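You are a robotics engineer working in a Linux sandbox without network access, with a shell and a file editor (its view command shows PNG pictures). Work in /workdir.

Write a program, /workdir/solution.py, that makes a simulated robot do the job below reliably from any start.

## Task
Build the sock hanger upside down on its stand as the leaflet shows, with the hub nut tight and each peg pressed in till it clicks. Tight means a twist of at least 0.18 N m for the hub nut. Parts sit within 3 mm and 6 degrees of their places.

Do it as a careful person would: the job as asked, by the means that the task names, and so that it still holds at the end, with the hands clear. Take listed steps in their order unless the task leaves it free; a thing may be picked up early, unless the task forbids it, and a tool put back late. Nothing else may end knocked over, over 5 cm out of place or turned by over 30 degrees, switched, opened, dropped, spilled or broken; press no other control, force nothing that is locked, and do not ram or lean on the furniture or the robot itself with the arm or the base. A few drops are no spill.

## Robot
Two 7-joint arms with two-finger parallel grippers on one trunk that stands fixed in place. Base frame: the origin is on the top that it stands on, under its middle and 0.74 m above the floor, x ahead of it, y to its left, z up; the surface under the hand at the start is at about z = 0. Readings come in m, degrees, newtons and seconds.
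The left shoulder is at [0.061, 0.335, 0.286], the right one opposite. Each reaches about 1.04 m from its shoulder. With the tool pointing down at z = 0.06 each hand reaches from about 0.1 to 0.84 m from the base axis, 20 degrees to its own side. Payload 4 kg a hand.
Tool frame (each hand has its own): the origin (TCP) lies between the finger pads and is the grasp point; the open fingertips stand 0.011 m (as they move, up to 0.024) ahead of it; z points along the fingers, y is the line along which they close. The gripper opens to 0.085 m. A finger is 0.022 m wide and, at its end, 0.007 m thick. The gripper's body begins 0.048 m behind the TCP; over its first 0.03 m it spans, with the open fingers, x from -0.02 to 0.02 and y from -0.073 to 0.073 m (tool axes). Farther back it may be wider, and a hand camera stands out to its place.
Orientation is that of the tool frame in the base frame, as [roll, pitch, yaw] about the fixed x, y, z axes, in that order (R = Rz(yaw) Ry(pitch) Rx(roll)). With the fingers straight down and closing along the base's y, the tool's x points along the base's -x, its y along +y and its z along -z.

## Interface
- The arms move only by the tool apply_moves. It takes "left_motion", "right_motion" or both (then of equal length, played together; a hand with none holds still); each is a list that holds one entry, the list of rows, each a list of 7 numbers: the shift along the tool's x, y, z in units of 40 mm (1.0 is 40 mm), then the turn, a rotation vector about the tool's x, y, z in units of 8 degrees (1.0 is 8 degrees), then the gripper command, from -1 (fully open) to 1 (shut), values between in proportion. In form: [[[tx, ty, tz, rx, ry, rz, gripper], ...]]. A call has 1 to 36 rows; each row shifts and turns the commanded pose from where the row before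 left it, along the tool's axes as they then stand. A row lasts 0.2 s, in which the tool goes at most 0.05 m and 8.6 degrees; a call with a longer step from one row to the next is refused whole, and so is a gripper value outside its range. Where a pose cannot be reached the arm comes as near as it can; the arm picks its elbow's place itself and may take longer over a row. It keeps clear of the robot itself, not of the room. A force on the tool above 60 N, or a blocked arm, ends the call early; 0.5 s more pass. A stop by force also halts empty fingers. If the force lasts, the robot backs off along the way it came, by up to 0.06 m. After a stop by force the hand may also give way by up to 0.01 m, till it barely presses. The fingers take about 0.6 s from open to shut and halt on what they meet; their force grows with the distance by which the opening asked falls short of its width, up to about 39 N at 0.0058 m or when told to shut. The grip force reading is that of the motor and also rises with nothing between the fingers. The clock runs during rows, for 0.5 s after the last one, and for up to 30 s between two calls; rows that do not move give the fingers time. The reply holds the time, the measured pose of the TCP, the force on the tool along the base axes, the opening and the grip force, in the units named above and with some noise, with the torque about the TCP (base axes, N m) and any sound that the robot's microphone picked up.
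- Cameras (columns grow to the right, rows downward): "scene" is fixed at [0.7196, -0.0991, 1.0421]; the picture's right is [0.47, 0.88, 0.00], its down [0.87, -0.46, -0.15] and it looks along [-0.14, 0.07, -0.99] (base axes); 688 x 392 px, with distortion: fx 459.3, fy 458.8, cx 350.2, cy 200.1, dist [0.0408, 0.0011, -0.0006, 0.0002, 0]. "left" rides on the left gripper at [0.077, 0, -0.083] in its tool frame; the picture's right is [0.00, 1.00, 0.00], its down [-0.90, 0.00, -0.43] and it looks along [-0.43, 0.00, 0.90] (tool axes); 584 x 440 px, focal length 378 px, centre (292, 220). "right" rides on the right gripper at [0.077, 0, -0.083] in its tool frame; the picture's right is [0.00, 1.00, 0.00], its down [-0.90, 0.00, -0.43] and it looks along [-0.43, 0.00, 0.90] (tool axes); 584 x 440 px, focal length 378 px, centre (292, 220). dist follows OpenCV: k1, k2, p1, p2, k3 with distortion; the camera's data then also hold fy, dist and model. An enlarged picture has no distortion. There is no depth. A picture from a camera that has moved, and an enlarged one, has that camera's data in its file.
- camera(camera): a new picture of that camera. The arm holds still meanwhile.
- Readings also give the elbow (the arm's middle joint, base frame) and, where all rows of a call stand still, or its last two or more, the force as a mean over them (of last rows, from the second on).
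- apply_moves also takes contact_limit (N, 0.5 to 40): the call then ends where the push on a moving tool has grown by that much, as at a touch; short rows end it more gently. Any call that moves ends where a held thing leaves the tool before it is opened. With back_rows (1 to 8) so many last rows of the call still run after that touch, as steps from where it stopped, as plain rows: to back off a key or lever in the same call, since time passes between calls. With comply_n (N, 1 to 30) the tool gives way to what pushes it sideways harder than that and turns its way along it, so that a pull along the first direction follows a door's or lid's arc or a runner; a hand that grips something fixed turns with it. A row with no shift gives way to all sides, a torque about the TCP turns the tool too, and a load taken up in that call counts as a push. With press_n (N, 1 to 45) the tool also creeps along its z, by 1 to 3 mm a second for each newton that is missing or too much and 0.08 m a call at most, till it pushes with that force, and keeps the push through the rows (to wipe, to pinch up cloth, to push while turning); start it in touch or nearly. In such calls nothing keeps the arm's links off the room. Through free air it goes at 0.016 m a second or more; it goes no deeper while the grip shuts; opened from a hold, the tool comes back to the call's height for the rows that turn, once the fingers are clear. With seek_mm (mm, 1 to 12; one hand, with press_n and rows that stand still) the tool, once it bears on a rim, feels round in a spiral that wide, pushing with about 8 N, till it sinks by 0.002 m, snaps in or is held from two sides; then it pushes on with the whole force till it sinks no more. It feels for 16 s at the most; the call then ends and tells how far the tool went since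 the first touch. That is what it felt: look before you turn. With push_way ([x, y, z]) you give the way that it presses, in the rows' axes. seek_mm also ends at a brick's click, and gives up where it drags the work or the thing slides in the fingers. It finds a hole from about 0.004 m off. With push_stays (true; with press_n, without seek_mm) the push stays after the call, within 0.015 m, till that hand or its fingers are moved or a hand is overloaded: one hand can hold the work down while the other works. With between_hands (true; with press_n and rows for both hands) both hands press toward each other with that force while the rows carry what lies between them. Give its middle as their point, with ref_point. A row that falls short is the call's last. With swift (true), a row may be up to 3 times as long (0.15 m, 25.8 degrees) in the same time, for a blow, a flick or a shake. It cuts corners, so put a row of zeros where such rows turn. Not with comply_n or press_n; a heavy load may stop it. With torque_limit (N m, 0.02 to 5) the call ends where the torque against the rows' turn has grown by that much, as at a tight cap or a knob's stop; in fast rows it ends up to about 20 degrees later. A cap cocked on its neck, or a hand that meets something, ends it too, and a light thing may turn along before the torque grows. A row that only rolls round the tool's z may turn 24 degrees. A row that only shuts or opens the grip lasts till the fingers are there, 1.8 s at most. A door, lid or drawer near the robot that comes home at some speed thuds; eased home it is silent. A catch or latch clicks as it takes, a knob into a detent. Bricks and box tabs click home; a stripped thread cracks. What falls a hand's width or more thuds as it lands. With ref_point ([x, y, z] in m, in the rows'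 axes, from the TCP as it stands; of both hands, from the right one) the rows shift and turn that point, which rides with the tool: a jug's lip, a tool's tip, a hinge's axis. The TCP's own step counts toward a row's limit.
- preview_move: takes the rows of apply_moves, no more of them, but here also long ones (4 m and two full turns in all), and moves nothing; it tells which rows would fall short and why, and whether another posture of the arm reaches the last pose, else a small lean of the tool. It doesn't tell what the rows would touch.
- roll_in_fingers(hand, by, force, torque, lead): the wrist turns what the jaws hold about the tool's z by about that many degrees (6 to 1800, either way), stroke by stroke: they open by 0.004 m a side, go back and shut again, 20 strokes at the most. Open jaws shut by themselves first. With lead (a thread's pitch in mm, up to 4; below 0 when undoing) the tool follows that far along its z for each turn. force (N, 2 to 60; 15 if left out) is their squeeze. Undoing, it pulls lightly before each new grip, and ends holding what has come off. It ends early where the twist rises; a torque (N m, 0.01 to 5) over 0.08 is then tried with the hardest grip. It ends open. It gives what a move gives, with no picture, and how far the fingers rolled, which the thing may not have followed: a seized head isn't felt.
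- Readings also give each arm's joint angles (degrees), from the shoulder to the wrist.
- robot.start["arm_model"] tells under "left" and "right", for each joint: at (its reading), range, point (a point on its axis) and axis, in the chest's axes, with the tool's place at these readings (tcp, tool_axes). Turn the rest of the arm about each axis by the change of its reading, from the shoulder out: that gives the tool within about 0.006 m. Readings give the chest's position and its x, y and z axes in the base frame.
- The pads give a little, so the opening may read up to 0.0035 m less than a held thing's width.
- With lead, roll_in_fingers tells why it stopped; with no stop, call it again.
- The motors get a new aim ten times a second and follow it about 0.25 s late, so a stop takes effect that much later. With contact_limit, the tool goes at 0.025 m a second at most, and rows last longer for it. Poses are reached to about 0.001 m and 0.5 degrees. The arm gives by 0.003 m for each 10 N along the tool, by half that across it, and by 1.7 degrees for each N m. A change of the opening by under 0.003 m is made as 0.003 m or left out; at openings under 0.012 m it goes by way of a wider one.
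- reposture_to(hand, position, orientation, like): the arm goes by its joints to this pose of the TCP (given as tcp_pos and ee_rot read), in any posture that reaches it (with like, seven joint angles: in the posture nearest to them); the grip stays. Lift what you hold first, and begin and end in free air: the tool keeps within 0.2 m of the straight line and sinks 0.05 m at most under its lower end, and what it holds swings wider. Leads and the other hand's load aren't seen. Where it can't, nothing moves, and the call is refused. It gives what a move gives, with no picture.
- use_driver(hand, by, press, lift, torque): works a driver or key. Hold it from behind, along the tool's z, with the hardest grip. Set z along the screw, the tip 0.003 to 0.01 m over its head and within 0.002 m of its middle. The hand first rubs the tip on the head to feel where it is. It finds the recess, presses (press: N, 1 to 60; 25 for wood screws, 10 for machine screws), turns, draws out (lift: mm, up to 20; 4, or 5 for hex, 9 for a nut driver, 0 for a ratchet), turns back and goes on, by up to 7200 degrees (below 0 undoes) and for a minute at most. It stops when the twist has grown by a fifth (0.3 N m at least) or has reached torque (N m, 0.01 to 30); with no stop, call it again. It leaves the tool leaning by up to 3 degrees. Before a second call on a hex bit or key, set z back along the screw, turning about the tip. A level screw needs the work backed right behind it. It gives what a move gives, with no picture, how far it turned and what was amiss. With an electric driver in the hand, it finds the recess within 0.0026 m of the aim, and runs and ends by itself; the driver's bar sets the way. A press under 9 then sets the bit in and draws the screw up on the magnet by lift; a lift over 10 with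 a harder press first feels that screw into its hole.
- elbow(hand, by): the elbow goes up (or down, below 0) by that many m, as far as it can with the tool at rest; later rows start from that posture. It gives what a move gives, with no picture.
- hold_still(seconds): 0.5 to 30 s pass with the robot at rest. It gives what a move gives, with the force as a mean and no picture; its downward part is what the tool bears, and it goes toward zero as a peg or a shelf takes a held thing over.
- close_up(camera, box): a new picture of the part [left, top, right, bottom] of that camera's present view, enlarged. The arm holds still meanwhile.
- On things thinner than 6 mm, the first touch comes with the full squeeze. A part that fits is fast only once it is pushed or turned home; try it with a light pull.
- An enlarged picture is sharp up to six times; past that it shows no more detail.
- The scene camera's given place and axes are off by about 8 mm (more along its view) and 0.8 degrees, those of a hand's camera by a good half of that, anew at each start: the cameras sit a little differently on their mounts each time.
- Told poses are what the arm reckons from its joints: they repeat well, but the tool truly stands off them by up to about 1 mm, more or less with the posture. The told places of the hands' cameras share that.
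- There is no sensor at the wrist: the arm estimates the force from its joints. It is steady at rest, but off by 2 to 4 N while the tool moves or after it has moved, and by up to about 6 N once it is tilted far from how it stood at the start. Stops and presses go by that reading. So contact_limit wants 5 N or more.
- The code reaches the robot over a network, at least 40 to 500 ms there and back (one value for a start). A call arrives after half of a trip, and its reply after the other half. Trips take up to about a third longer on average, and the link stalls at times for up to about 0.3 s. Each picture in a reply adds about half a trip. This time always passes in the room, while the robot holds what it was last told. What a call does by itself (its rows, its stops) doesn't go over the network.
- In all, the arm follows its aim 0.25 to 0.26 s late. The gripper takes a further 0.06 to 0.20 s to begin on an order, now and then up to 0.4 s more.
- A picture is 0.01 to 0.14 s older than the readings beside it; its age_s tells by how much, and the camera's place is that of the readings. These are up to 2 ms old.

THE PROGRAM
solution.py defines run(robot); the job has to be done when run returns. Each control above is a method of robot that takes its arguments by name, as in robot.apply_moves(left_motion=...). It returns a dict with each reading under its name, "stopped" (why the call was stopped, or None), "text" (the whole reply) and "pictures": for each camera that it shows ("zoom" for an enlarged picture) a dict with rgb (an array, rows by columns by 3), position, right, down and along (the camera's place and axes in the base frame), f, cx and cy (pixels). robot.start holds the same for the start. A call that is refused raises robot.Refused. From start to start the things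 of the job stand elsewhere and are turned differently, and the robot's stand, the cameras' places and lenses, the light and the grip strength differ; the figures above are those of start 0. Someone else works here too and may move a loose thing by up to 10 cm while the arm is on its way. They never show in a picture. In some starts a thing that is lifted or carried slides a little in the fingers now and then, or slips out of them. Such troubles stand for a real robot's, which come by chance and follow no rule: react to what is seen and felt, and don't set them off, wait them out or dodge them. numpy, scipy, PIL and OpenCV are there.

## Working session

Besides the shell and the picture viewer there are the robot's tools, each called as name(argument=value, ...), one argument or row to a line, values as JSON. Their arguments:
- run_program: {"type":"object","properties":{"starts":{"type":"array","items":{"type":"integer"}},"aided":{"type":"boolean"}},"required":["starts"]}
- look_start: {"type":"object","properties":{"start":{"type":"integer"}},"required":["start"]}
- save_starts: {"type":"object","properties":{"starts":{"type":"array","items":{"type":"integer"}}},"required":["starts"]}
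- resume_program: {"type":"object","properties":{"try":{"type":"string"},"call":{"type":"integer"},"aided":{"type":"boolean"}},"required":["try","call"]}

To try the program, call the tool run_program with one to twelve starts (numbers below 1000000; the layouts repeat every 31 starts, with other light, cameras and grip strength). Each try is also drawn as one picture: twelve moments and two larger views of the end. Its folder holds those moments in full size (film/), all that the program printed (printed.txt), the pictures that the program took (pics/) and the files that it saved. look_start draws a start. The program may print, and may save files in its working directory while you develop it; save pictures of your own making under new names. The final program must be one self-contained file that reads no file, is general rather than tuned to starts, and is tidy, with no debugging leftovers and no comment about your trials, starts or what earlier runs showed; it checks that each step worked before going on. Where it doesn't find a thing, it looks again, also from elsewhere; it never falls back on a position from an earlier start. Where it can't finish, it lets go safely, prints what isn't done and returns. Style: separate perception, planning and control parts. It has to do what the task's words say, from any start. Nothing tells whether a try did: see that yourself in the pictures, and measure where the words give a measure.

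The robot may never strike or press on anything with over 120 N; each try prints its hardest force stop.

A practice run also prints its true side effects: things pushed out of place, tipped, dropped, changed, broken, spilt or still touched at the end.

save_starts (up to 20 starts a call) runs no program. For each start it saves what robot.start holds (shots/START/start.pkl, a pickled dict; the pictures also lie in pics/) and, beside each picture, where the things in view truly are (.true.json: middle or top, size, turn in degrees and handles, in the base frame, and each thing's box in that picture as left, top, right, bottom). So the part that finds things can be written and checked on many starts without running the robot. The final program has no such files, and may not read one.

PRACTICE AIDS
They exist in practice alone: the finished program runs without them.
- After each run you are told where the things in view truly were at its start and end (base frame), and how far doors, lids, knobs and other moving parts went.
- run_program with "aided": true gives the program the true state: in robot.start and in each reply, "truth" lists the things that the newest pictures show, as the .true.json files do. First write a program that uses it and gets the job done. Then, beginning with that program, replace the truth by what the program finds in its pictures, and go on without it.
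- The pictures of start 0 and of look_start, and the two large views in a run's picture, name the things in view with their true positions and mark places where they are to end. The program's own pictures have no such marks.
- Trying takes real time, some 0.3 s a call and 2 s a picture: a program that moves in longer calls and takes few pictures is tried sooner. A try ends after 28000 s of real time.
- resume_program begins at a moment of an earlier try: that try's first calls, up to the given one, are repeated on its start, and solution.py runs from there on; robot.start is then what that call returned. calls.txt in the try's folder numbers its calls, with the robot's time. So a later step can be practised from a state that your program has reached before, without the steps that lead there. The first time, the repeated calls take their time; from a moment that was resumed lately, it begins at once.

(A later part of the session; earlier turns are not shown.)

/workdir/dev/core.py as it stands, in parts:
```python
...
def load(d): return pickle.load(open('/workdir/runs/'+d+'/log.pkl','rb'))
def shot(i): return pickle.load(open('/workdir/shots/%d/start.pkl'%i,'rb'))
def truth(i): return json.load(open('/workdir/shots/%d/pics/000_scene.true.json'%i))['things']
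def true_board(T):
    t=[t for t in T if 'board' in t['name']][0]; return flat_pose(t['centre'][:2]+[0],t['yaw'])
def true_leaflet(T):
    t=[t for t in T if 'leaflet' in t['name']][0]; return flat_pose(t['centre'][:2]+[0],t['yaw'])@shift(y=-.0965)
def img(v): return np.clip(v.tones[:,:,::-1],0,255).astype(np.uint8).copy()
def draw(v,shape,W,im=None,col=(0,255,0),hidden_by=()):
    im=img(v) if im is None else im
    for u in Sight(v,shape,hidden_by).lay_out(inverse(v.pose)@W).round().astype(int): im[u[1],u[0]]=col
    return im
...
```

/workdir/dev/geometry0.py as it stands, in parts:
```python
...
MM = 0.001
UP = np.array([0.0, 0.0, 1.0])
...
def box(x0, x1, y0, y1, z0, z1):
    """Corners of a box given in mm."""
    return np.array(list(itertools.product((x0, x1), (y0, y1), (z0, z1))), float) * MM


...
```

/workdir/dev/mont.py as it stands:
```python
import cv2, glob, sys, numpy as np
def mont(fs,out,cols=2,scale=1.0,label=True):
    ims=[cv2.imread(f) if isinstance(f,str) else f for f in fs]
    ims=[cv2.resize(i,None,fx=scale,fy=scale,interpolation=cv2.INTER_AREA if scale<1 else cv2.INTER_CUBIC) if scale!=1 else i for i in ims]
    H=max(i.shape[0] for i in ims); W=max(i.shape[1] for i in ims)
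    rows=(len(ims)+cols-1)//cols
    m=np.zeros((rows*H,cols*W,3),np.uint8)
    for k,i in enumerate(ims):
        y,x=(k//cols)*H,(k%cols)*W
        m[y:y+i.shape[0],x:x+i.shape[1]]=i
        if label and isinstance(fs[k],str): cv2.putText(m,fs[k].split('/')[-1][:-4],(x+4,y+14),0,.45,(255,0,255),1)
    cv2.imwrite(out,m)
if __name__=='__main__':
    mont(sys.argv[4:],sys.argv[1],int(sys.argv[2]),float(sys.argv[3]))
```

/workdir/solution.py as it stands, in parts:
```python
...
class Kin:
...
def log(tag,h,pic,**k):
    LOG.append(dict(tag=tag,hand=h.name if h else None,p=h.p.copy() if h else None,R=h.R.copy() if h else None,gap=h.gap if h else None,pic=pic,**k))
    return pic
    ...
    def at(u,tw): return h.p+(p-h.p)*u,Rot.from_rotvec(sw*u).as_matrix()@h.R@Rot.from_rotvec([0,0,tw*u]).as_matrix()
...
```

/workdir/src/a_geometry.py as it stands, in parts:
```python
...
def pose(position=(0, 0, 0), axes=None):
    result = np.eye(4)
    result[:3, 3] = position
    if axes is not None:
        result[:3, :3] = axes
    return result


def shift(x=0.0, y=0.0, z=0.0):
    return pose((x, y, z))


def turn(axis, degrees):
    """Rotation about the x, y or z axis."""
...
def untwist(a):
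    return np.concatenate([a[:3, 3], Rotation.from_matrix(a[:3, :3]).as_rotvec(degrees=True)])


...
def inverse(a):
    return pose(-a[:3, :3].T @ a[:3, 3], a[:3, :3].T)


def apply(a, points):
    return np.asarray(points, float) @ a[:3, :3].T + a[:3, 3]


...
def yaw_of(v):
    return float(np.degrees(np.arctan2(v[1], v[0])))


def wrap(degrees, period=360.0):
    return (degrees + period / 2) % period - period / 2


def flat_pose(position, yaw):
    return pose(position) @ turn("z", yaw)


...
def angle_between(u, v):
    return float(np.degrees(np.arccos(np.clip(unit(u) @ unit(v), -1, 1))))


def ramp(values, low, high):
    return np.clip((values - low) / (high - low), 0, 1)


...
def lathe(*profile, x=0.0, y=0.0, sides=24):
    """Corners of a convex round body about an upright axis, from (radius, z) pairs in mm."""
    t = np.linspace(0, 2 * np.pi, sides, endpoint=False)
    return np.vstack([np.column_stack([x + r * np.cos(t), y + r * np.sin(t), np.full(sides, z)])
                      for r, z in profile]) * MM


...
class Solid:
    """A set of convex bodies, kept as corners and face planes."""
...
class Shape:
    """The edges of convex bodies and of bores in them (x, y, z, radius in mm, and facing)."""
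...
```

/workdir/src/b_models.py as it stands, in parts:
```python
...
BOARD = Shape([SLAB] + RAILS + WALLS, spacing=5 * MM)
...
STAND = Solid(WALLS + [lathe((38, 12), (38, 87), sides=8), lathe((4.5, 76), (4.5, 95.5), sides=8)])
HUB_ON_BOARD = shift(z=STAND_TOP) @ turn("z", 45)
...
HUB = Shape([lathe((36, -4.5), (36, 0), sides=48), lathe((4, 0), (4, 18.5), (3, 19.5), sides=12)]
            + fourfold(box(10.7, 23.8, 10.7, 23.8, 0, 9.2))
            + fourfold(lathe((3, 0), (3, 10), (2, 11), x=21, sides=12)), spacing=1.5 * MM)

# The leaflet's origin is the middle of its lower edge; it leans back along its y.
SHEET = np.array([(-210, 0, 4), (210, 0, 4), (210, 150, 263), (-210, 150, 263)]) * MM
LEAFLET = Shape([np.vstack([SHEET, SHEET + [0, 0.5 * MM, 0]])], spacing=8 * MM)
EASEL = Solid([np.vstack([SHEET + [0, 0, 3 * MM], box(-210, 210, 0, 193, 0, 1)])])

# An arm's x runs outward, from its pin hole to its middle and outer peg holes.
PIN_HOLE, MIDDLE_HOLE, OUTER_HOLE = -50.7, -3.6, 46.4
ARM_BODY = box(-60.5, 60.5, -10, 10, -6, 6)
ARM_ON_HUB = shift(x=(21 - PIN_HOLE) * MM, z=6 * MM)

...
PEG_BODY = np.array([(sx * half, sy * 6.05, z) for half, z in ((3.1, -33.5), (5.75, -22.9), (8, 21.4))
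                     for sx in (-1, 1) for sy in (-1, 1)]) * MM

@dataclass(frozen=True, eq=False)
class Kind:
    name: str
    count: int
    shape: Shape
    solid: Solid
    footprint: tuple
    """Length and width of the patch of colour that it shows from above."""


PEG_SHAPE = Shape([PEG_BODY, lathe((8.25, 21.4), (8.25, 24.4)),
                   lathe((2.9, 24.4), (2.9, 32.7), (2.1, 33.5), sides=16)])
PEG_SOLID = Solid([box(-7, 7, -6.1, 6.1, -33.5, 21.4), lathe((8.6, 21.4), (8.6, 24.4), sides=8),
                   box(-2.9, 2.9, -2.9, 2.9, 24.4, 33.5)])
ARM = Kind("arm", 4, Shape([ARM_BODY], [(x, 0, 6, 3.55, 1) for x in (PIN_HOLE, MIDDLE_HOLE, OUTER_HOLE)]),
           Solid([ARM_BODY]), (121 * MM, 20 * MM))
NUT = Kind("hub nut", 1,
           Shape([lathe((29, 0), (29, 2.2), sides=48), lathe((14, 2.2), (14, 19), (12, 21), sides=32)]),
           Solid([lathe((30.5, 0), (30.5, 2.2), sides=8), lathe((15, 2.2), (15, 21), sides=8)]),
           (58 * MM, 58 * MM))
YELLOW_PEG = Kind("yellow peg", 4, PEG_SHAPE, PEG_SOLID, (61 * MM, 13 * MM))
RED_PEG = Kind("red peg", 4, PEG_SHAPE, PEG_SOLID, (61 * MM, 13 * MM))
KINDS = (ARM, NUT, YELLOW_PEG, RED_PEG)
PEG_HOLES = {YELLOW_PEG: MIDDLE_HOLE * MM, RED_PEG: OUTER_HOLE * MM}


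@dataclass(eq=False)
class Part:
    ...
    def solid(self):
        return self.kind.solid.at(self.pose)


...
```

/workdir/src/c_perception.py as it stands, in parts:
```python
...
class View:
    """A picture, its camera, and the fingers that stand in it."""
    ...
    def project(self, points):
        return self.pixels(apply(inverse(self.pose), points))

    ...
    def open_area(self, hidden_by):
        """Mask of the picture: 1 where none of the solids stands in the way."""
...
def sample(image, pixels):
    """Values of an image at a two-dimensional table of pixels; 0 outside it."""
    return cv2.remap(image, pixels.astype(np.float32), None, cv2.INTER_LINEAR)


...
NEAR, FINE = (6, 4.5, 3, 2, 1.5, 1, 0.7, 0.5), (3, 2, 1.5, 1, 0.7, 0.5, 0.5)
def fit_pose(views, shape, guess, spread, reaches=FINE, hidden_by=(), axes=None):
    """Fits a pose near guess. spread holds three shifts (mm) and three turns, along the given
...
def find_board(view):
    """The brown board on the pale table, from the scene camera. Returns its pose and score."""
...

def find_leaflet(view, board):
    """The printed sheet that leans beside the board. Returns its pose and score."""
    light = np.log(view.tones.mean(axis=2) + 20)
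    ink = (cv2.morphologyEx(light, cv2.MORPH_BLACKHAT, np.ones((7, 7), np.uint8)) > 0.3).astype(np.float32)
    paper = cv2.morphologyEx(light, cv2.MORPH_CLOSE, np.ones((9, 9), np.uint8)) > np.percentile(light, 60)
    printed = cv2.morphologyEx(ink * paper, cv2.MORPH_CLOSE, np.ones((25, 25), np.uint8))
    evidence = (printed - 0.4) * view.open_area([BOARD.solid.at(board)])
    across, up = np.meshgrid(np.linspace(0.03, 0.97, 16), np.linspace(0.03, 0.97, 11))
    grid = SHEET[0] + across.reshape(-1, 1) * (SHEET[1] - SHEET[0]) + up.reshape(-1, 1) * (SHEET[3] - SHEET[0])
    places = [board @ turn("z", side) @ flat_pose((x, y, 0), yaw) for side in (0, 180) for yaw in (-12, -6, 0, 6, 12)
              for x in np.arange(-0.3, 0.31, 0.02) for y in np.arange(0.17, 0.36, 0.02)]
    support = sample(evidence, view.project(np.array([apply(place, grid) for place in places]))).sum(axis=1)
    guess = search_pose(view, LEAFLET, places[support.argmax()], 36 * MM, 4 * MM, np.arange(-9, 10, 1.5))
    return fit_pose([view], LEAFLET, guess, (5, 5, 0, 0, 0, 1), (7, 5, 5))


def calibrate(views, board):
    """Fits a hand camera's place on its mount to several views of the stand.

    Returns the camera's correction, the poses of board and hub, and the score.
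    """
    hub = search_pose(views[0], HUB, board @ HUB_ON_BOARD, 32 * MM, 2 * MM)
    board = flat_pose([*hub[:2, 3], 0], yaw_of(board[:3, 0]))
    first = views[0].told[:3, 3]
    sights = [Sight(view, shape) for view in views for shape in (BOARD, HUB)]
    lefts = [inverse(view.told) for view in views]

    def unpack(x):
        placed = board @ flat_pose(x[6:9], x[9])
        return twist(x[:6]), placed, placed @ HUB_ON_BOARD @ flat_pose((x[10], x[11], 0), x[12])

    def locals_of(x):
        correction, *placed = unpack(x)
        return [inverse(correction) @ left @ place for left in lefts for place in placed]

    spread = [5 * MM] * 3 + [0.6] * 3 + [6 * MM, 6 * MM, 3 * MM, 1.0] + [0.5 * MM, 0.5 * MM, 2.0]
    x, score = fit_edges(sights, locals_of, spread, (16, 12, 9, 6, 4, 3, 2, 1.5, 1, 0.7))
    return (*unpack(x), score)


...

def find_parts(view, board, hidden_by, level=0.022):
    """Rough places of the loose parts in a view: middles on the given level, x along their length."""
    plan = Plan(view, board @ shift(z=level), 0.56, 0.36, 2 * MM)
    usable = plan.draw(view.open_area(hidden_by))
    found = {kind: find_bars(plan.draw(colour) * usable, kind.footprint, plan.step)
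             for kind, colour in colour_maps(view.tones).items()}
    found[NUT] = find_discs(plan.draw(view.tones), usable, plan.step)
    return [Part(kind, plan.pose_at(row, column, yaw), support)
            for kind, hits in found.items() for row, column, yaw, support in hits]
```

```bash
cd /workdir/runs; cut -c1-330 009_start3/printed.txt | sed -n '45,110p'
```

```text
      hanger arm [0.551, 0.046, 0.082] 52.0 0
      hub nut [0.506, -0.01, 0.098] 108.0 0
      hanger hub [0.506, -0.01, 0.055] 138.0 0
right t 308.8 to [ 0.5  -0.2   0.28] err [ 1.5 -0.5 -0.4] 0.18 f [ 0.8  1.8 -1.4] tq [0.17, 0.4, 0.12] gap 0.03
left t 312.6 to [0.6127 0.289  0.159 ] err [ 0.2  0.2 -0.1] 0.42 f [-0.4 -0.1 -1.1] tq [-0.04, 0.02, -0.02] gap 0.026
peg 0.8852188587188721 [ -0.2641   0.3653  -1.6111  -5.1121 -11.3244   0.5686]
left t 314.6 to [0.6112 0.2896 0.0584] err [-0.3  0.6 -0.6] 0.18 f [-1.5 -1.4 -1.4] tq [0.04, -0.19, -0.08] gap 0.026
left t 316.7 to [0.6112 0.2896 0.0384] err [0.2 0.  0.1] 0.23 f [-0.3 -0.6 -1.6] tq [-0.06, -0.05, 0.06] gap 0.026
left jaw 0 0.012 29.4 [-0.4 -0.7 -1.8]
left t 319.9 to [0.6112 0.2896 0.2084] err [ 0.1 -0.1 -0.2] 0.23 f [-0.3 -0.7 -1.5] tq [-0.12, 0.04, 0.01] gap 0.012
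left t 324.1 to [0.5  0.05 0.25] err [ 0.3  0.1 -0.1] 0.21 f [-1.3 -0.2 -1.1] tq [-0.49, -0.24, 0.27] gap 0.012
pegA 0.6544169187545776 [ 0.4042 -0.9713  0.9762 -4.9208 14.1769 -5.1383]
right t 330.3 to [ 0.4988 -0.0815  0.3439] err [ 0.3  0.3 -0.1] 0.67 f [ 1.2  1.1 -2. ] tq [0.47, 0.44, 0.08] gap 0.03
right t 333.1 to [ 0.4991 -0.0186  0.2867] err [-0.2 -0.2 -0.4] 0.53 f [ 1.  -0.1 -0.7] tq [0.31, 0.42, 0.17] gap 0.03
right t 334.3 to [0.4993 0.0073 0.2632] err [ 0.  -0.  -0.1] 0.55 f [ 0.9  0.3 -1.1] tq [0.26, 0.4, 0.18] gap 0.03
right jaw 0 0.012 29.9 [ 3.7  0.7 -1.1]
[-2.8, -0.8, -1.0]
left jaw 0.03 0.03 0.0 [-0.2 -2.5 -1.3]
left t 338.6 to [0.5    0.1066 0.3066] err [0.1 0.3 0.1] 0.18 f [ 0.1  0.8 -2.2] tq [-0.83, -0.07, 0.18] gap 0.03
pegB1 0.768386721611023 [ 0.6148 -0.9351  1.1455  3.9739  3.9313 -9.6058]
left t 344.3 to [0.5  0.35 0.25] err [-0.1 -0.1  0.5] 0.22 f [-2.4 -0.9  1.7] tq [-0.25, -0.33, 0.6] gap 0.03
right t 346.9 to [ 0.5557 -0.0571  0.1826] err [ 0.3  0.5 -0.5] 0.44 f [ 0.2 -1.2  0.7] tq [0.27, 0.18, 0.05] gap 0.012
pegover 0.6970363855361938 [-0.5682  1.5299 -0.0574 -2.7214 13.7939 -9.2232]
arm 0.2785509526729584 [ -0.2802   3.8015  -0.0447  -0.0225   0.0001 -20.4425]
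right t 349.2 to [ 0.5565 -0.0544  0.1595] err [ 0.2  0.6 -0.1] 0.47 f [-0.4 -0.5  1.3] tq [0.12, -0.07, 0.09] gap 0.012
STOP stopped in row 1 (right hand): the force on the tool changed by as much as was asked; the commanded pose now lies on the row's line, as far along as the tool got
right t 351.2 to [ 0.5565 -0.0544  0.1455] err [ 0.5  0.7 10.9] 0.52 f [-0.3  0.1  1.8] tq [0.11, 0.08, 0.03] gap 0.012
   | t: 351.2 ; stopped in row 1 (right hand): the force on the tool changed by as much as was asked; the commanded pose now lies on the row's line, as far along as the tool got | stopped stopped in row 1 (right hand): the force on the tool changed by as much as was asked; the commanded pose now lies on the row's line, as far al
height 0.008877275085652309
   | t: 353.8 | stopped None []
press 8 height 0.008875858484921131 [-1.6 -0.8  7.8] 0.012
   | t: 355.8 | stopped None []
press 14 height 0.008778797041427547 [-2.7 -0.5 13.8] 0.012
   | t: 357.8 | stopped None []
press 20 height 0.008678797041427558 [-3.8 -1.3 19.7] 0.012
   | t: 360.0 | stopped None []
press 26 height 0.008878797041427577 [-5.3 -2.1 25.7] 0.012
   | t: 362.0 ; heard: snap | stopped None ['heard']
press 32 height -0.004508699019655449 [-3.4 -2.  27.5] 0.012
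right t 364.0 to [ 0.5604 -0.0531  0.143 ] err [0.1 0.1 0. ] 0.10 f [-3.2 -1.9 27.5] tq [-0.2, 0.24, 0.07] gap 0.012
right t 365.5 to [ 0.5604 -0.0531  0.145 ] err [-0.1  0.  -1.9] 0.24 f [-3.3 -2.2 23.7] tq [-0.29, 0.25, 0.15] gap 0.012
   | t: 365.5 | stopped None []
pull height -0.004411375112098673
right t 366.9 to [ 0.5604 -0.0531  0.147 ] err [-0.1  0.1 -3.9] 0.24 f [-2.5 -1.8 20.8] tq [-0.24, 0.2, 0.15] gap 0.012
   | t: 366.9 | stopped None []
pull height -0.004411375112098673
right jaw 0.03 0.03 0.1 [0.3 1.  0. ]
right t 370.6 to [ 0.5604 -0.0531  0.217 ] err [ -2.4  -0.4 -18.5] 0.71 f [ 0.5 -0.3 -1. ] tq [0.09, 0.09, 0.0] gap 0.03
      hanger arm [0.449, 0.034, 0.082] 143.0 0
      hanger arm [0.461, -0.066, 0.082] -127.0 0
      hanger arm [0.562, -0.055, 0.082] -37.0 0
      hanger arm [0.55, 0.046, 0.082] 52.0 0
      swivel peg [0.559, -0.053, 0.112] 133.0 0
      swivel peg [0.557, 0.299, 0.019] -32.0 93
      swivel peg [0.564, 0.139, 0.019] -178.0 93
      swivel peg [0.352, 0.158, 0.019] 90.0 93
      swivel peg [0.638, 0.234, 0.019] 102.0 93
      swivel peg [0.483, 0.276, 0.019] -176.0 93
      swivel peg [0.61, 0.085, 0.019] 125.0 93
      swivel peg [0.373, 0.305, 0.019] -126.0 93
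      hub nut [0.505, -0.01, 0.098] 109.0 0
      hanger hub [0.505, -0.01, 0.055] 138.0 0
right t 373.7 to [ 0.5065 -0.0094  0.217 ] err [ -2.8  -1.  -18.4] 1.06 f [ 1.3 -0.2  0.3] tq [0.14, 0.19, 0.03] gap 0.04
right t 375.8 to [ 0.5065 -0.0094  0.117 ] err [-3.4  0.3 -3.1] 0.36 f [-6.5 -4.8 28.3] tq [-0.04, 0.11, 0.08] gap 0.0384
right jaw 0 0.0272 29.3 [-5.6 -5.1 29.4]
right t 379.1 to [ 0.5065 -0.0094  0.117 ] err [-2.9 -0.  -1.7] 0.10 f [-5.6 -5.1 29.5] tq [-0.12, -0.01, 0.1] gap 0.0272
```

```bash
cd /workdir/runs; cut -c1-200 009_start3/printed.txt | sed -n '1,46p' | grep -v '^right t' | head -30; grep -o "'name': 'hanger [ah][ru][mb]', 'centre': [^]]*], 'size': [^]]*], 'yaw': [-0-9.]*" 007_start3/printed.txt | tail -15 | sed 's/size[^]]*]//'; sed -n '1,400p' 008_start3/printed.txt | grep -i 'press\|height\|heard' | cut -c1-200
```

```text
      hanger arm [0.455, 0.041, 0.082] 136.0 0
      hanger arm [0.454, -0.06, 0.082] -134.0 0
      hanger arm [0.556, -0.061, 0.082] -44.0 0
      hanger arm [0.556, 0.04, 0.082] 46.0 0
      hub nut [0.505, -0.01, 0.098] 102.0 0
      hanger hub [0.505, -0.01, 0.055] 131.0 0
right jaw 0 0.02 30.6 [ 0.  -0.3 -0.4]
      hanger arm [0.454, 0.039, 0.082] 138.0 0
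      hanger arm [0.457, -0.062, 0.082] -132.0 0
      hanger arm [0.558, -0.059, 0.082] -42.0 0
      hanger arm [0.555, 0.042, 0.082] 48.0 0
      hub nut [0.506, -0.01, 0.099] 104.0 0
      hanger hub [0.506, -0.01, 0.055] 134.0 0
      hanger arm [0.452, 0.037, 0.082] 140.0 0
      hanger arm [0.459, -0.064, 0.082] -130.0 0
      hanger arm [0.56, -0.058, 0.082] -40.0 0
      hanger arm [0.553, 0.044, 0.082] 50.0 0
      hub nut [0.506, -0.01, 0.098] 106.0 0
      hanger hub [0.506, -0.01, 0.055] 136.0 0
      hanger arm [0.45, 0.035, 0.082] 142.0 0
      hanger arm [0.461, -0.065, 0.082] -128.0 0
      hanger arm [0.561, -0.055, 0.082] -38.0 0
      hanger arm [0.551, 0.046, 0.082] 52.0 0
      hub nut [0.506, -0.01, 0.099] 109.0 0
      hanger hub [0.506, -0.01, 0.055] 138.0 0
right jaw 0.04 0.04 0.0 [-0.2  0.2 -1. ]
      hanger arm [0.45, 0.035, 0.082] 142.0 0
      hanger arm [0.461, -0.065, 0.082] -128.0 0
      hanger arm [0.561, -0.055, 0.082] -38.0 0
      hanger arm [0.551, 0.046, 0.082] 52.0 0
'name': 'hanger arm', 'centre': [0.456, 0.042, 0.082], ', 'yaw': 134.0
'name': 'hanger arm', 'centre': [0.453, -0.059, 0.082], ', 'yaw': -136.0
'name': 'hanger arm', 'centre': [0.554, -0.062, 0.082], ', 'yaw': -46.0
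'name': 'hanger arm', 'centre': [0.557, 0.039, 0.082], ', 'yaw': 44.0
'name': 'hanger hub', 'centre': [0.505, -0.01, 0.055], ', 'yaw': 130.0
'name': 'hanger arm', 'centre': [0.456, 0.042, 0.082], ', 'yaw': 134.0
'name': 'hanger arm', 'centre': [0.453, -0.059, 0.082], ', 'yaw': -136.0
'name': 'hanger arm', 'centre': [0.554, -0.063, 0.082], ', 'yaw': -46.0
'name': 'hanger arm', 'centre': [0.557, 0.039, 0.082], ', 'yaw': 44.0
'name': 'hanger hub', 'centre': [0.505, -0.01, 0.055], ', 'yaw': 130.0
'name': 'hanger arm', 'centre': [0.455, 0.041, 0.082], ', 'yaw': 136.0
'name': 'hanger arm', 'centre': [0.454, -0.06, 0.082], ', 'yaw': -134.0
'name': 'hanger arm', 'centre': [0.556, -0.061, 0.082], ', 'yaw': -44.0
'name': 'hanger arm', 'centre': [0.556, 0.04, 0.082], ', 'yaw': 46.0
'name': 'hanger hub', 'centre': [0.505, -0.01, 0.055], ', 'yaw': 131.0
   dz 0.007 height 0.007320673964720331
   dz 0.005 height 0.005020673964720335
   dz 0.003 height 0.0027212455892580284
   dz 0.001 height 0.0014212455892579912
   dz -0.001 height -0.0013787544107420058
   dz -0.003 height -0.0024787544107419957
   dz -0.005 height -0.005164756888112965
   dz -0.007 height -0.007378754410741983
   dz 0.007 height 0.014710558044846944
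   dz 0.005 height 0.01014302559201441
   dz 0.003 height -0.0008152192145415432
   dz 0.001 height -0.0009152192145415322
   dz -0.001 height -0.0009183223357542153
   dz -0.003 height -0.0013606225193673466
   dz -0.005 height -0.0018168161836463192
   dz -0.007 height -0.00933023121103524
   dz 0.007 height 0.007632401963790239
   dz 0.005 height 0.006027710854010632
   dz 0.003 height 0.0016372397071116318
   dz 0.001 height 0.0012228633328852656
   dz -0.001 height -0.0009661250163174595
   dz -0.003 height -0.0012715911229780469
   dz -0.005 height -0.0013715911229780497
   dz -0.007 height -0.0014734330120430433
```

```bash
cd /workdir/dev; cat > t8.py <<'E'
from core import *
ims=[]
def rect(v,Lf):
    a,u=np.meshgrid(np.arange(-20,440)/420,np.arange(320,-20,-1)/299.3)
    P=SHEET[0]+a[...,None]*(SHEET[1]-SHEET[0])+u[...,None]*(SHEET[3]-SHEET[0])
    return sample(img(v),v.project(apply(Lf,P)))
for d,i in (('005_start3',3),('006_start0',0),('006_start4',4),('006_start8',8)):
    L=load(d); print(d,[(e['tag'],e['hand']) for e in L[1:]][:24], len(L))
    e=[e for e in L[1:] if e['tag']=='scene'][0]
    T=truth(i); v=View(e['pic']); B,s=find_board(v); Bt=true_board(T); v=View(e['pic'],inverse(v.told)@Bt@inverse(B)@v.told)
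    ims.append(rect(v,true_leaflet(T)))
for i in (2,10):
    st=shot(i); T=truth(i); v=View(st['pictures']['scene']); B,s=find_board(v); Bt=true_board(T); v=View(st['pictures']['scene'],inverse(v.told)@Bt@inverse(B)@v.told)
    ims.append(rect(v,true_leaflet(T)))
mont(ims,'/workdir/pics/t5.png',cols=3)
E
python3 t8.py
```

```text
005_start3 [('scene', None), ('hub', 'left'), ('hub', 'left'), ('hub', 'left'), ('hub', 'left'), ('hubzoom', 'left'), ('hub', 'left'), ('hub', 'left'), ('partfull', 'left'), ('part', 'left'), ('partfull', 'left'), ('part', 'left'), ('partfull', 'left'), ('part', 'left'), ('partfull', 'left'), ('part', 'left'), ('partfull', 'left'), ('part', 'left'), ('partfull', 'left'), ('part', 'left'), ('partfull', 'left'), ('part', 'left'), ('partfull', 'left'), ('part', 'left')] 42
006_start0 [('scene', None), ('hub', 'left'), ('hub', 'left'), ('hub', 'left'), ('hubzoom', 'left'), ('hub', 'left'), ('part', 'left'), ('part', 'left'), ('part', 'left'), ('part', 'left'), ('part', 'left'), ('part', 'left'), ('part', 'left'), ('part', 'left'), ('hub', 'right'), ('hub', 'right'), ('hub', 'right'), ('hubzoom', 'right'), ('hub', 'right'), ('part', 'right'), ('part', 'right'), ('part', 'right'), ('part', 'right'), ('part', 'right')] 25
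006_start4 [('scene', None), ('hub', 'left'), ('hub', 'left'), ('hub', 'left'), ('hubzoom', 'left'), ('hub', 'left'), ('part', 'left'), ('part', 'left'), ('part', 'left'), ('part', 'left'), ('part', 'left'), ('part', 'left'), ('part', 'left'), ('hub', 'right'), ('hub', 'right'), ('hub', 'right'), ('hubzoom', 'right'), ('hub', 'right'), ('part', 'right'), ('part', 'right'), ('part', 'right'), ('part', 'right'), ('part', 'right'), ('part', 'right')] 25
006_start8 [('scene', None), ('hub', 'left'), ('hub', 'left'), ('hub', 'left'), ('hubzoom', 'left'), ('hub', 'left'), ('part', 'left'), ('part', 'left'), ('part', 'left'), ('part', 'left'), ('part', 'left'), ('part', 'left'), ('part', 'left'), ('part', 'left'), ('hub', 'right'), ('hub', 'right'), ('hub', 'right'), ('hubzoom', 'right'), ('hub', 'right'), ('part', 'right'), ('part', 'right'), ('part', 'right'), ('part', 'right'), ('part', 'right')] 25
```

View /workdir/pics/t5.png

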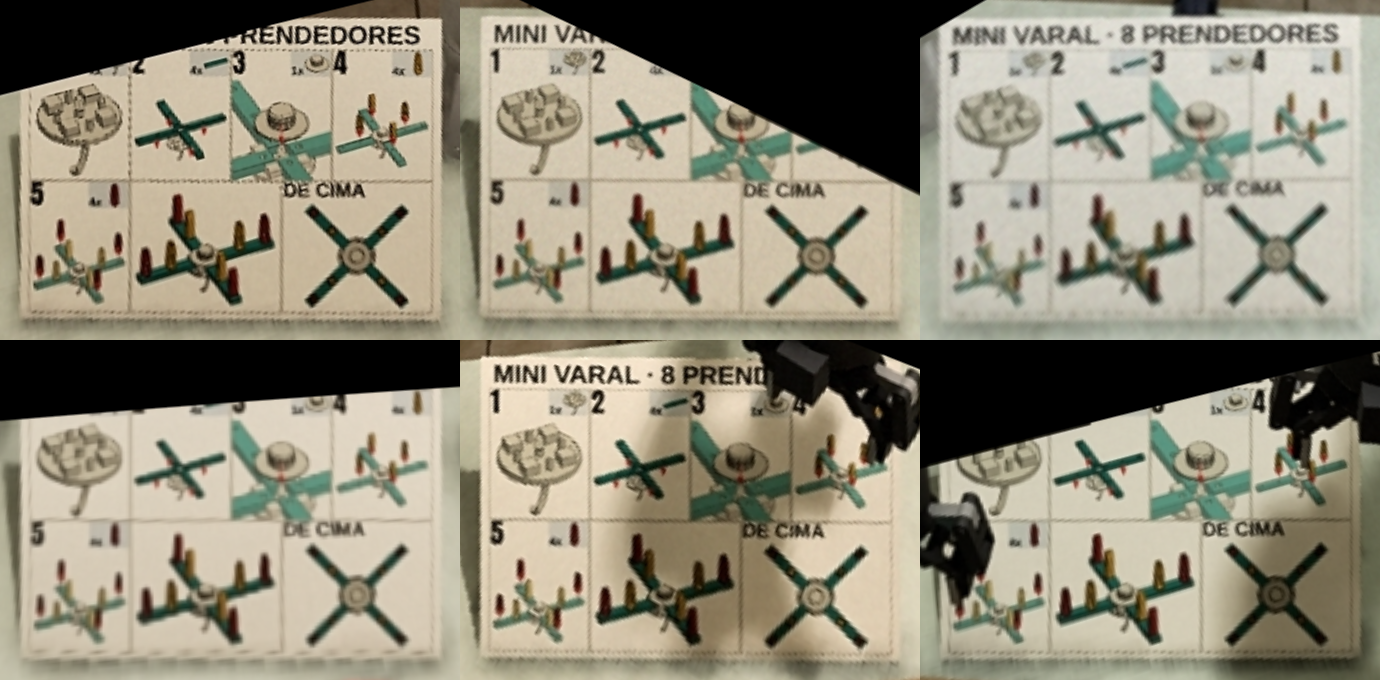

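```bash
cd /workdir; python3 - <<'E'
import re
p='src/b_models.py'; s=open(p).read()
old=s[s.index("# The leaflet's origin"):s.index("# An arm's x runs")]
new='''# The leaflet's origin is the middle of its lower edge; it leans back along its y.
SHEET_ON_LEAFLET = shift(z=4 * MM) @ turn("x", 60)
SHEET = apply(SHEET_ON_LEAFLET, box(-210, 210, 0, 300, -1, 0))
EASEL = Solid([np.vstack([SHEET, box(-210, 210, 0, 193, 0, 1)])])
PRINTED_STROKES = np.array([(77, 113, 175, 15), (175, 113, 77, 15), (-90, 43, 45, 75), (-55, 120, 7, 23),
                            (-93, 178, -7, 205), (-72, 218, -32, 165), (-201, 8, 201, 8), (-201, 140, 201, 140),
                            (-201, 8, -201, 271), (-100, 8, -100, 271), (201, 8, 201, 271)]) * MM

'''
s=s.replace(old,new); open(p,'w').write(s)
p='src/c_perception.py'; s=open(p).read()
old=s[s.index("def find_leaflet"):s.index("def calibrate")]
new='''def find_leaflet(view, board):
    """The printed sheet that leans behind the board. Returns its pose and score."""
    light = np.log(view.tones.mean(axis=2) + 20)
    paper = cv2.morphologyEx(light, cv2.MORPH_CLOSE, np.ones((9, 9), np.uint8))
    ink = ramp(paper - light, 0.04, 0.5) * ramp(paper - np.percentile(light, 80), -0.9, -0.5)
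    ink = (ink * view.open_area([BOARD.solid.at(board)])).astype(np.float32)
    strokes = np.linspace(PRINTED_STROKES[:, :2], PRINTED_STROKES[:, 2:], 14).reshape(-1, 2)
    strokes = apply(SHEET_ON_LEAFLET, np.column_stack([strokes, np.zeros(len(strokes))]))

    def best_of(places, blur):
        evidence = cv2.GaussianBlur(ink, (0, 0), blur) - cv2.GaussianBlur(ink, (0, 0), 4 * blur)
        support = sample(evidence, view.project([apply(place, strokes) for place in places])).mean(axis=1)
        return places[support.argmax()], float(support.max())

    rough, _ = best_of([board @ turn("z", side) @ flat_pose((x, y, 0), yaw) for side in (0, 180)
                        for yaw in range(-15, 16, 3) for x in np.arange(-0.25, 0.25, 0.012)
                        for y in np.arange(0.165, 0.32, 0.012)], 2.0)
    steps = np.arange(-0.012, 0.013, 0.003)
    return best_of([rough @ flat_pose((x, y, 0), yaw) for x in steps for y in steps for yaw in range(-3, 4)], 1.0)


'''
s=s.replace(old,new).replace("    first = views[0].told[:3, 3]\n","")
open(p,'w').write(s)
E
cd dev; cat > t8.py <<'E'
from core import *
def test(pic,i):
    T=truth(i); v=View(pic); B,s=find_board(v); Bt=true_board(T); v=View(pic,inverse(v.told)@Bt@inverse(B)@v.told)
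    t0=time.process_time(); Lf,sl=find_leaflet(v,Bt)
    print(i,(untwist(inverse(true_leaflet(T))@Lf)*[1e3,1e3,1e3,1,1,1])[[0,1,5]],round(sl,3),'%.2f'%(time.process_time()-t0))
for d,i in (('005_start3',3),('006_start0',0),('006_start4',4),('006_start8',8)):
    L=load(d); test([e for e in L[1:] if e['tag']=='scene'][0]['pic'],i)
for i in range(12): test(shot(i)['pictures']['scene'],i)
print('calibration')
for d,i in (('005_start3',3),('006_start0',0),('006_start4',4),('006_start8',8)):
    L=load(d); T=truth(i); Bt=true_board(T)
    B,s=find_board(View([e for e in L[1:] if e['tag']=='scene'][0]['pic']))
    for h in ('left','right'):
        es=[e for e in L[1:] if e['tag']=='hub' and e['hand']==h]
        vs=[View(e['pic'],opening=e['gap']) for e in es]
        if i==3 and h=='left':
            for e in es: print(e['p'],e['R'][:,0],e['R'][:,2],e['gap'])
        t0=time.process_time(); C,Bh,Hh,s=calibrate(vs,B)
        print(i,h,untwist(C)*[1e3,1e3,1e3,1,1,1],untwist(inverse(Bt)@Bh)[[0,1,2,5]]*[1e3,1e3,1e3,1],untwist(inverse(Bt@HUB_ON_BOARD)@Hh)[[0,1,5]]*[1e3,1e3,1],round(s,2),'%.2f'%(time.process_time()-t0))
E
python3 t8.py
```

```text
3 [ 1.87  -1.418  1.   ] 0.177 0.67
0 [ 1.5    1.306 -0.   ] 0.163 0.46
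4 [-0.397 -0.621 -0.   ] 0.183 0.48
8 [ 0.654  0.326 -0.   ] 0.175 0.67
0 [ 1.5    1.306 -0.   ] 0.158 0.57
1 [-0.525  1.42   0.   ] 0.174 0.53
2 [-0.744  0.874 -0.   ] 0.179 0.70
3 [-1.13  -1.418 -0.   ] 0.125 0.62
4 [-0.397 -0.621 -0.   ] 0.177 0.62
5 [ 0.487  1.898 -0.   ] 0.168 0.75
6 [0.196 0.295 0.   ] 0.175 0.57
7 [ 2.  -0.5  1. ] 0.167 0.55
8 [ 0.654  0.326 -0.   ] 0.168 0.62
9 [0.583 1.683 1.   ] 0.164 0.52
10 [-0.448  1.487 -0.   ] 0.173 0.48
11 [1.  1.5 0. ] 0.183 0.50
calibration
[ 0.505 -0.01   0.2  ] [-1.    -0.002  0.   ] [-0.     0.005 -1.   ] 0.0853
[ 0.505 -0.01   0.2  ] [-0.002 -1.    -0.002] [-0.002  0.002 -1.   ] 0.0853
[ 0.505 -0.01   0.2  ] [ 1.    -0.002 -0.002] [-0.002 -0.005 -1.   ] 0.0853
[ 0.505 -0.01   0.2  ] [0.003 1.    0.   ] [-0.  0. -1.] 0.0853
[0.465 0.031 0.197] [-0.95  -0.108 -0.294] [ 0.313 -0.313 -0.896] 0.0853
[0.465 0.031 0.197] [0.949 0.101 0.299] [ 0.316 -0.31  -0.897] 0.0853
3 left [ 1.85  -2.215  6.925  0.151  0.147 -0.155] [1.027 0.867 0.284 0.212] [1.229 0.024 0.168] 0.74 1.14
3 right [-1.214  4.735 -0.554  0.175 -0.045  0.391] [ 0.79  -1.42   0.443  0.521] [-0.566 -1.492  0.441] 0.7 1.33
0 left [ 2.646  5.021 -0.782  0.328  0.097 -0.064] [ 0.922 -0.011  0.452  0.345] [ 0.599 -0.453  0.322] 0.73 1.05
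0 right [-1.322  2.815 -6.479 -0.185 -0.023 -0.464] [ 0.331  0.258 -0.733  0.649] [0.316 0.099 0.619] 0.72 1.07
4 left [-1.731  0.143 -3.725  0.427  0.502  0.075] [-0.598 -0.538  0.364 -0.024] [-0.805  0.194 -0.017] 0.68 1.06
4 right [-6.45  -1.954 -6.56  -0.038  0.289  0.061] [ 0.288  1.556 -1.552  0.137] [1.236 0.985 0.101] 0.7 0.99
8 left [-1.772  0.777  1.536  0.349 -0.086 -0.007] [-1.223 -1.568  0.422  0.123] [-1.938 -0.197  0.078] 0.69 0.94
8 right [ 0.52  -2.294 -4.074 -0.354 -0.274 -0.243] [-0.688  0.011 -0.972 -0.028] [-0.504  0.578 -0.034] 0.72 0.89
```

```bash
cd /workdir; python3 - <<'E'
p='src/b_models.py'; s=open(p).read()
old=s[s.index("@dataclass(frozen=True, eq=False)\nclass Kind"):s.index("KINDS = ")]
new='''@dataclass(frozen=True, eq=False)
class Kind:
    """A kind of part. footprint is the length and width of its patch of colour from above;
    lies are its resting poses in a level frame at that patch's middle, x along its length."""

    name: str
    count: int
    shape: Shape
    solid: Solid
    footprint: tuple
    lies: tuple


PEG_SHAPE = Shape([PEG_BODY, lathe((8.25, 21.4), (8.25, 24.4)),
                   lathe((2.9, 24.4), (2.9, 32.7), (2.1, 33.5), sides=16)])
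PEG_SOLID = Solid([PEG_BODY, lathe((8.6, 21.4), (8.6, 24.4), sides=8), box(-2.9, 2.9, -2.9, 2.9, 24.4, 33.5)])
PEG_LIES = tuple(turn("z", end) @ turn("y", 87) @ turn("z", roll) @ shift(z=2 * MM)
                 for end in (0, 180) for roll in (0, 90))
ARM = Kind("arm", 4, Shape([ARM_BODY], [(x, 0, 6, 3.55, 1) for x in (PIN_HOLE, MIDDLE_HOLE, OUTER_HOLE)]),
           Solid([ARM_BODY]), (121 * MM, 20 * MM), (SAME, turn("z", 180), turn("x", 90)))
NUT = Kind("hub nut", 1,
           Shape([lathe((29, 0), (29, 2.2), sides=48), lathe((14, 2.2), (14, 19), (12, 21), sides=32)]),
           Solid([lathe((30.5, 0), (30.5, 2.2), sides=8), lathe((15, 2.2), (15, 21), sides=8)]),
           (58 * MM, 58 * MM), (shift(z=-6 * MM), turn("x", 180) @ shift(z=-13 * MM)))
YELLOW_PEG = Kind("yellow peg", 4, PEG_SHAPE, PEG_SOLID, (61 * MM, 13 * MM), PEG_LIES)
RED_PEG = Kind("red peg", 4, PEG_SHAPE, PEG_SOLID, (61 * MM, 13 * MM), PEG_LIES)
'''
s=s.replace(old,new); open(p,'w').write(s)
p='src/c_perception.py'; s=open(p).read()
s+='''

def locate(views, rough, hidden_by=()):
    """Tries the ways in which a roughly placed part may lie, and fits the best one."""
    eye, middle, shape = views[0].eye, rough.pose[:3, 3], rough.kind.shape
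    fits = []
    for rise, lie in itertools.product((0, -11 * MM), rough.kind.lies):
        place = pose((middle - eye) * rise / (middle[2] - eye[2])) @ rough.pose
        fits.append(fit_pose(views, shape, place @ lie, (4, 4, 4, 8, 8, 6), NEAR, hidden_by, place))
    best, _ = max(fits, key=lambda fit: fit[1])
    return Part(rough.kind, *fit_pose(views, shape, best, (3, 3, 3, 6, 6, 6), FINE, hidden_by))
'''
s=s.replace("level=0.022","level=0.019")
open(p,'w').write(s)
E
cd dev; python3 - <<'E'
from core import *
L=load('006_start4')
e=[e for e in L[1:] if e['tag']=='part'][2]; print({k:v for k,v in e.items() if k!='pic'}, e['pic']['rgb'].shape, e['pic']['f'])
E
cat > t9.py <<'E'
from core import *
ims=[]
for d,i in (('005_start3',3),('006_start0',0),('006_start4',4),('006_start8',8)):
    L=load(d); T=truth(i); Bt=true_board(T); E=EASEL.at(true_leaflet(T))
    for h in ('left','right'):
        vs=[View(e['pic'],opening=e['gap']) for e in L[1:] if e['tag']=='hub' and e['hand']==h]
        C,Bh,Hh,s=calibrate(vs,Bt)
        for e in L[1:]:
            if e['tag']!='part' or e['hand']!=h: continue
            v=View(e['pic'],C,e['gap']); t=e['truth']; t0=time.process_time()
            ps=find_parts(v,Bh,[E,HUB.solid.at(Hh)])
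            nm=t['name'].split()[-1]
            ps=[p for p in ps if p.kind.name.endswith(nm)]
            if not ps: print('none',t); ims.append(img(v)); continue
            p=min(ps,key=lambda p:np.linalg.norm(p.pose[:3,3]-t['centre'])); t1=time.process_time()
            q=locate([v],p,[STAND.at(Bh)]); P=q.pose
            c=apply(P,[0,0,.0105]) if nm=='nut' else P[:3,3]
            dy={'arm':wrap(yaw_of(P[:3,0])-t['yaw']),'peg':wrap(yaw_of(-P[:3,2])-t['yaw']),'nut':0}[nm]
            print(i,h[0],nm,'rough %.2f'%p.score,(p.pose[:2,3]-t['centre'][:2])*1e3,'fit %.2f'%q.score,((c-t['centre'])*1e3).round(1),'yaw %.1f'%dy,'tilt %.0f/%d'%(angle_between(P[:3,2],UP),t['tilt']),'roll %.0f'%angle_between(P[:3,1],UP),'%.2f %.2f'%(t1-t0,time.process_time()-t1))
            ims.append(draw(v,q.kind.shape,P))
mont(ims,'/workdir/pics/t5.png',cols=9,scale=.36)
E
python3 t9.py
```

```text
{'tag': 'part', 'hand': 'left', 'p': array([0.681, 0.285, 0.149]), 'R': array([[ 1.   , -0.016, -0.005],
       [-0.016, -1.   ,  0.004],
       [-0.005, -0.003, -1.   ]]), 'gap': 0.0851, 'truth': {'name': 'swivel peg', 'centre': [0.681, 0.285, 0.016], 'size': [0.017, 0.017, 0.067], 'yaw': -1.0, 'tilt': 72, 'foot_top_z': [-0.003, 0.035]}} (440, 584, 3) 1002.6
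3 l peg rough 0.29 [-12.025   8.368] fit 0.62 [-10.9   7.9  -0. ] yaw 179.8 tilt 95/93 roll 91 0.15 0.29
3 l peg rough 0.87 [ 2.99  -1.766] fit 0.93 [-1.1  0.7  0. ] yaw 0.1 tilt 87/93 roll 90 0.14 0.31
3 l peg rough 0.43 [-2.42   0.242] fit 0.90 [-0.8  1.1  0.1] yaw -0.1 tilt 87/93 roll 89 0.13 0.31
3 l peg rough 0.89 [-0.508  4.457] fit 0.97 [-0.8  0.5 -0.6] yaw 0.0 tilt 86/93 roll 89 0.11 0.31
3 l peg rough 0.41 [-0.786  3.526] fit 0.94 [-0.6  0.5  0.2] yaw 0.7 tilt 87/93 roll 90 0.11 0.30
3 l peg rough 0.89 [-3.935  0.935] fit 0.93 [-0.7  1.1  0.2] yaw 0.3 tilt 87/93 roll 90 0.11 0.30
none {'name': 'swivel peg', 'centre': [0.609, 0.084, 0.019], 'size': [0.017, 0.017, 0.067], 'yaw': 125.0, 'tilt': 93, 'foot_top_z': [0.009, 0.03]}
3 l peg rough 0.90 [-2.039 -0.469] fit 0.94 [-0.9  0.7  0.1] yaw -0.2 tilt 87/93 roll 90 0.12 0.29
3 r arm rough 0.70 [2.877 2.745] fit 0.98 [ 1.6  1.1 -0.1] yaw 0.4 tilt 0/0 roll 90 0.19 0.21
3 r arm rough 0.83 [ 2.674 -0.745] fit 1.00 [1.3 0.6 0.1] yaw 0.6 tilt 0/0 roll 90 0.17 0.24
3 r arm rough 0.79 [3.009 2.651] fit 0.99 [ 1.7  0.8 -0.3] yaw 0.8 tilt 0/0 roll 90 0.16 0.21
3 r arm rough 0.48 [-8.095 21.519] fit 0.72 [-7.8 21.7 -0.4] yaw -179.6 tilt 1/0 roll 91 0.19 0.21
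3 r nut rough 0.74 [-1.084 -0.177] fit 0.99 [  1.6   0.2 -18.5] yaw 0.0 tilt 180/0 roll 90 0.10 0.17
0 l peg rough 0.83 [-0.084 -0.969] fit 0.89 [0.3 0.7 2.2] yaw 0.2 tilt 88/93 roll 90 0.13 0.29
0 l peg rough 0.87 [2.637 2.892] fit 0.84 [0.2 1.3 1.3] yaw 0.1 tilt 84/93 roll 92 0.12 0.28
0 l peg rough 0.80 [ 2.529 -1.197] fit 0.92 [-0.1  0.8  0.9] yaw -0.1 tilt 88/93 roll 90 0.12 0.28
0 l peg rough 0.85 [-1.273  2.465] fit 0.83 [-0.4  0.9  0.4] yaw 0.5 tilt 88/93 roll 90 0.11 0.30
0 l peg rough 0.33 [3.529 5.092] fit 0.90 [-0.8  1.4  0.7] yaw 0.4 tilt 88/93 roll 91 0.11 0.28
0 l peg rough 0.88 [-2.108  1.   ] fit 0.92 [ 0.2  1.4 -0.1] yaw 0.0 tilt 87/93 roll 89 0.13 0.34
0 l peg rough 0.84 [-1.85  -0.777] fit 0.90 [-0.7  1.6  1.7] yaw 0.8 tilt 88/93 roll 89 0.14 0.33
0 l peg rough 0.88 [-3.699  0.079] fit 0.88 [-0.8  0.5  1.6] yaw 0.2 tilt 85/93 roll 89 0.11 0.28
0 r arm rough 0.83 [ 1.406 -0.197] fit 1.00 [-0.2  0.1 -0.6] yaw 0.5 tilt 0/0 roll 90 0.18 0.20
0 r arm rough 0.85 [-1.14   3.522] fit 0.99 [-0.2  0.6 -1.3] yaw 0.9 tilt 4/180 roll 94 0.12 0.21
0 r arm rough 0.80 [-0.664  0.461] fit 1.00 [ 0.3  0.5 -1.3] yaw 0.4 tilt 1/0 roll 90 0.16 0.20
0 r arm rough 0.79 [1.045 0.038] fit 0.97 [ 0.7 -0.1 -0.9] yaw 0.6 tilt 0/0 roll 90 0.14 0.24
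0 r nut rough 0.84 [-0.669  0.096] fit 0.96 [ -0.4   0.3 -19.4] yaw 0.0 tilt 179/0 roll 90 0.11 0.19
4 l peg rough 0.69 [ 0.549 -1.616] fit 0.84 [ 0.8 -0.9  1.3] yaw 0.6 tilt 88/93 roll 91 0.11 0.28
4 l peg rough 0.90 [-0.441 -1.598] fit 0.82 [ 0.2 -1.1  3. ] yaw 0.1 tilt 86/93 roll 90 0.11 0.25
4 l peg rough 0.85 [-3.416 -1.625] fit 0.88 [ 0.7 -1.3  1.4] yaw -169.8 tilt 106/72 roll 88 0.10 0.23
4 l peg rough 0.90 [-1.439 -0.579] fit 0.87 [ 0.1 -0.7  2.4] yaw 0.2 tilt 87/93 roll 89 0.10 0.24
4 l peg rough 0.87 [-1.418 -0.607] fit 0.85 [-0.2 -0.4  2.4] yaw 0.3 tilt 90/93 roll 89 0.10 0.25
4 l peg rough 0.88 [1.577 1.427] fit 0.86 [ 0.2 -0.2  0.8] yaw 0.1 tilt 88/93 roll 91 0.10 0.23
4 l peg rough 0.89 [ 1.588 -1.584] fit 0.80 [ 0.7 -0.6  0. ] yaw 0.2 tilt 86/93 roll 90 0.10 0.24
4 r arm rough 0.88 [-1.146 -2.592] fit 1.00 [-1.7  0.6 -1. ] yaw -0.1 tilt 0/0 roll 90 0.19 0.18
4 r arm rough 0.82 [-0.918 -0.348] fit 1.00 [-1.3  1.  -1.3] yaw 0.1 tilt 0/0 roll 90 0.15 0.19
4 r arm rough 0.83 [-1.902  0.206] fit 1.00 [-1.6 -0.  -0.5] yaw -0.2 tilt 0/0 roll 90 0.14 0.17
4 r arm rough 0.84 [-2.207 -0.094] fit 1.00 [-1.8 -0.5 -0.4] yaw 0.3 tilt 0/0 roll 90 0.12 0.17
4 r peg rough 0.82 [-2.487  1.035] fit 0.87 [-2.   0.5 -1.1] yaw 0.1 tilt 88/93 roll 91 0.10 0.24
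4 r nut rough 0.60 [-3.26   0.734] fit 0.96 [ -7.7   0.2 -19. ] yaw 0.0 tilt 160/20 roll 110 0.09 0.15
8 l peg rough 0.85 [ 3.042 -1.673] fit 0.83 [ 0.6 -0.9 -1.3] yaw -32.5 tilt 78/108 roll 79 0.11 0.25
8 l peg rough 0.55 [ 0.086 -2.818] fit 0.85 [ 1.8 -1.5  1.5] yaw -89.4 tilt 89/93 roll 5 0.11 0.29
8 l peg rough 0.49 [ 2.706 -2.625] fit 0.75 [ 2.7 -1.9  6.3] yaw -90.0 tilt 90/90 roll 1 0.11 0.29
8 l peg rough 0.85 [ 3.89  -0.087] fit 0.90 [ 2.1 -1.1  1.4] yaw 0.3 tilt 88/93 roll 91 0.14 0.30
8 l peg rough 0.85 [-2.696 -0.709] fit 0.96 [ 1.1 -0.9  1.3] yaw -173.1 tilt 110/70 roll 88 0.10 0.28
8 l peg rough 0.86 [-2.317 -1.222] fit 0.88 [ 0.4 -0.6  1.5] yaw -0.3 tilt 88/93 roll 89 0.13 0.26
8 l peg rough 0.83 [ 1.128 -1.142] fit 0.87 [ 2.2 -1.7  3.9] yaw 0.6 tilt 86/93 roll 89 0.12 0.29
8 l peg rough 0.88 [ 1.549 -2.277] fit 0.83 [ 1.2 -1.1  1.4] yaw -0.2 tilt 88/93 roll 90 0.12 0.29
8 r arm rough 0.79 [-0.98  -1.673] fit 1.00 [-0.1 -0.6 -0.5] yaw 0.1 tilt 0/0 roll 90 0.13 0.21
8 r arm rough 0.73 [ 2.035 -0.689] fit 1.00 [ 0.3 -0.5 -0. ] yaw 0.5 tilt 0/0 roll 90 0.15 0.20
8 r arm rough 0.86 [ 0.011 -3.694] fit 0.99 [-0.4 -0.4 -0.5] yaw -0.2 tilt 0/0 roll 90 0.15 0.20
8 r arm rough 0.82 [-0.98   3.295] fit 1.00 [ 0.3 -0.1 -0.2] yaw -0.3 tilt 0/0 roll 90 0.15 0.19
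8 r nut rough 0.85 [-0.004  1.334] fit 0.97 [ -0.2  -0.8 -19.2] yaw 0.0 tilt 179/0 roll 90 0.09 0.16
```

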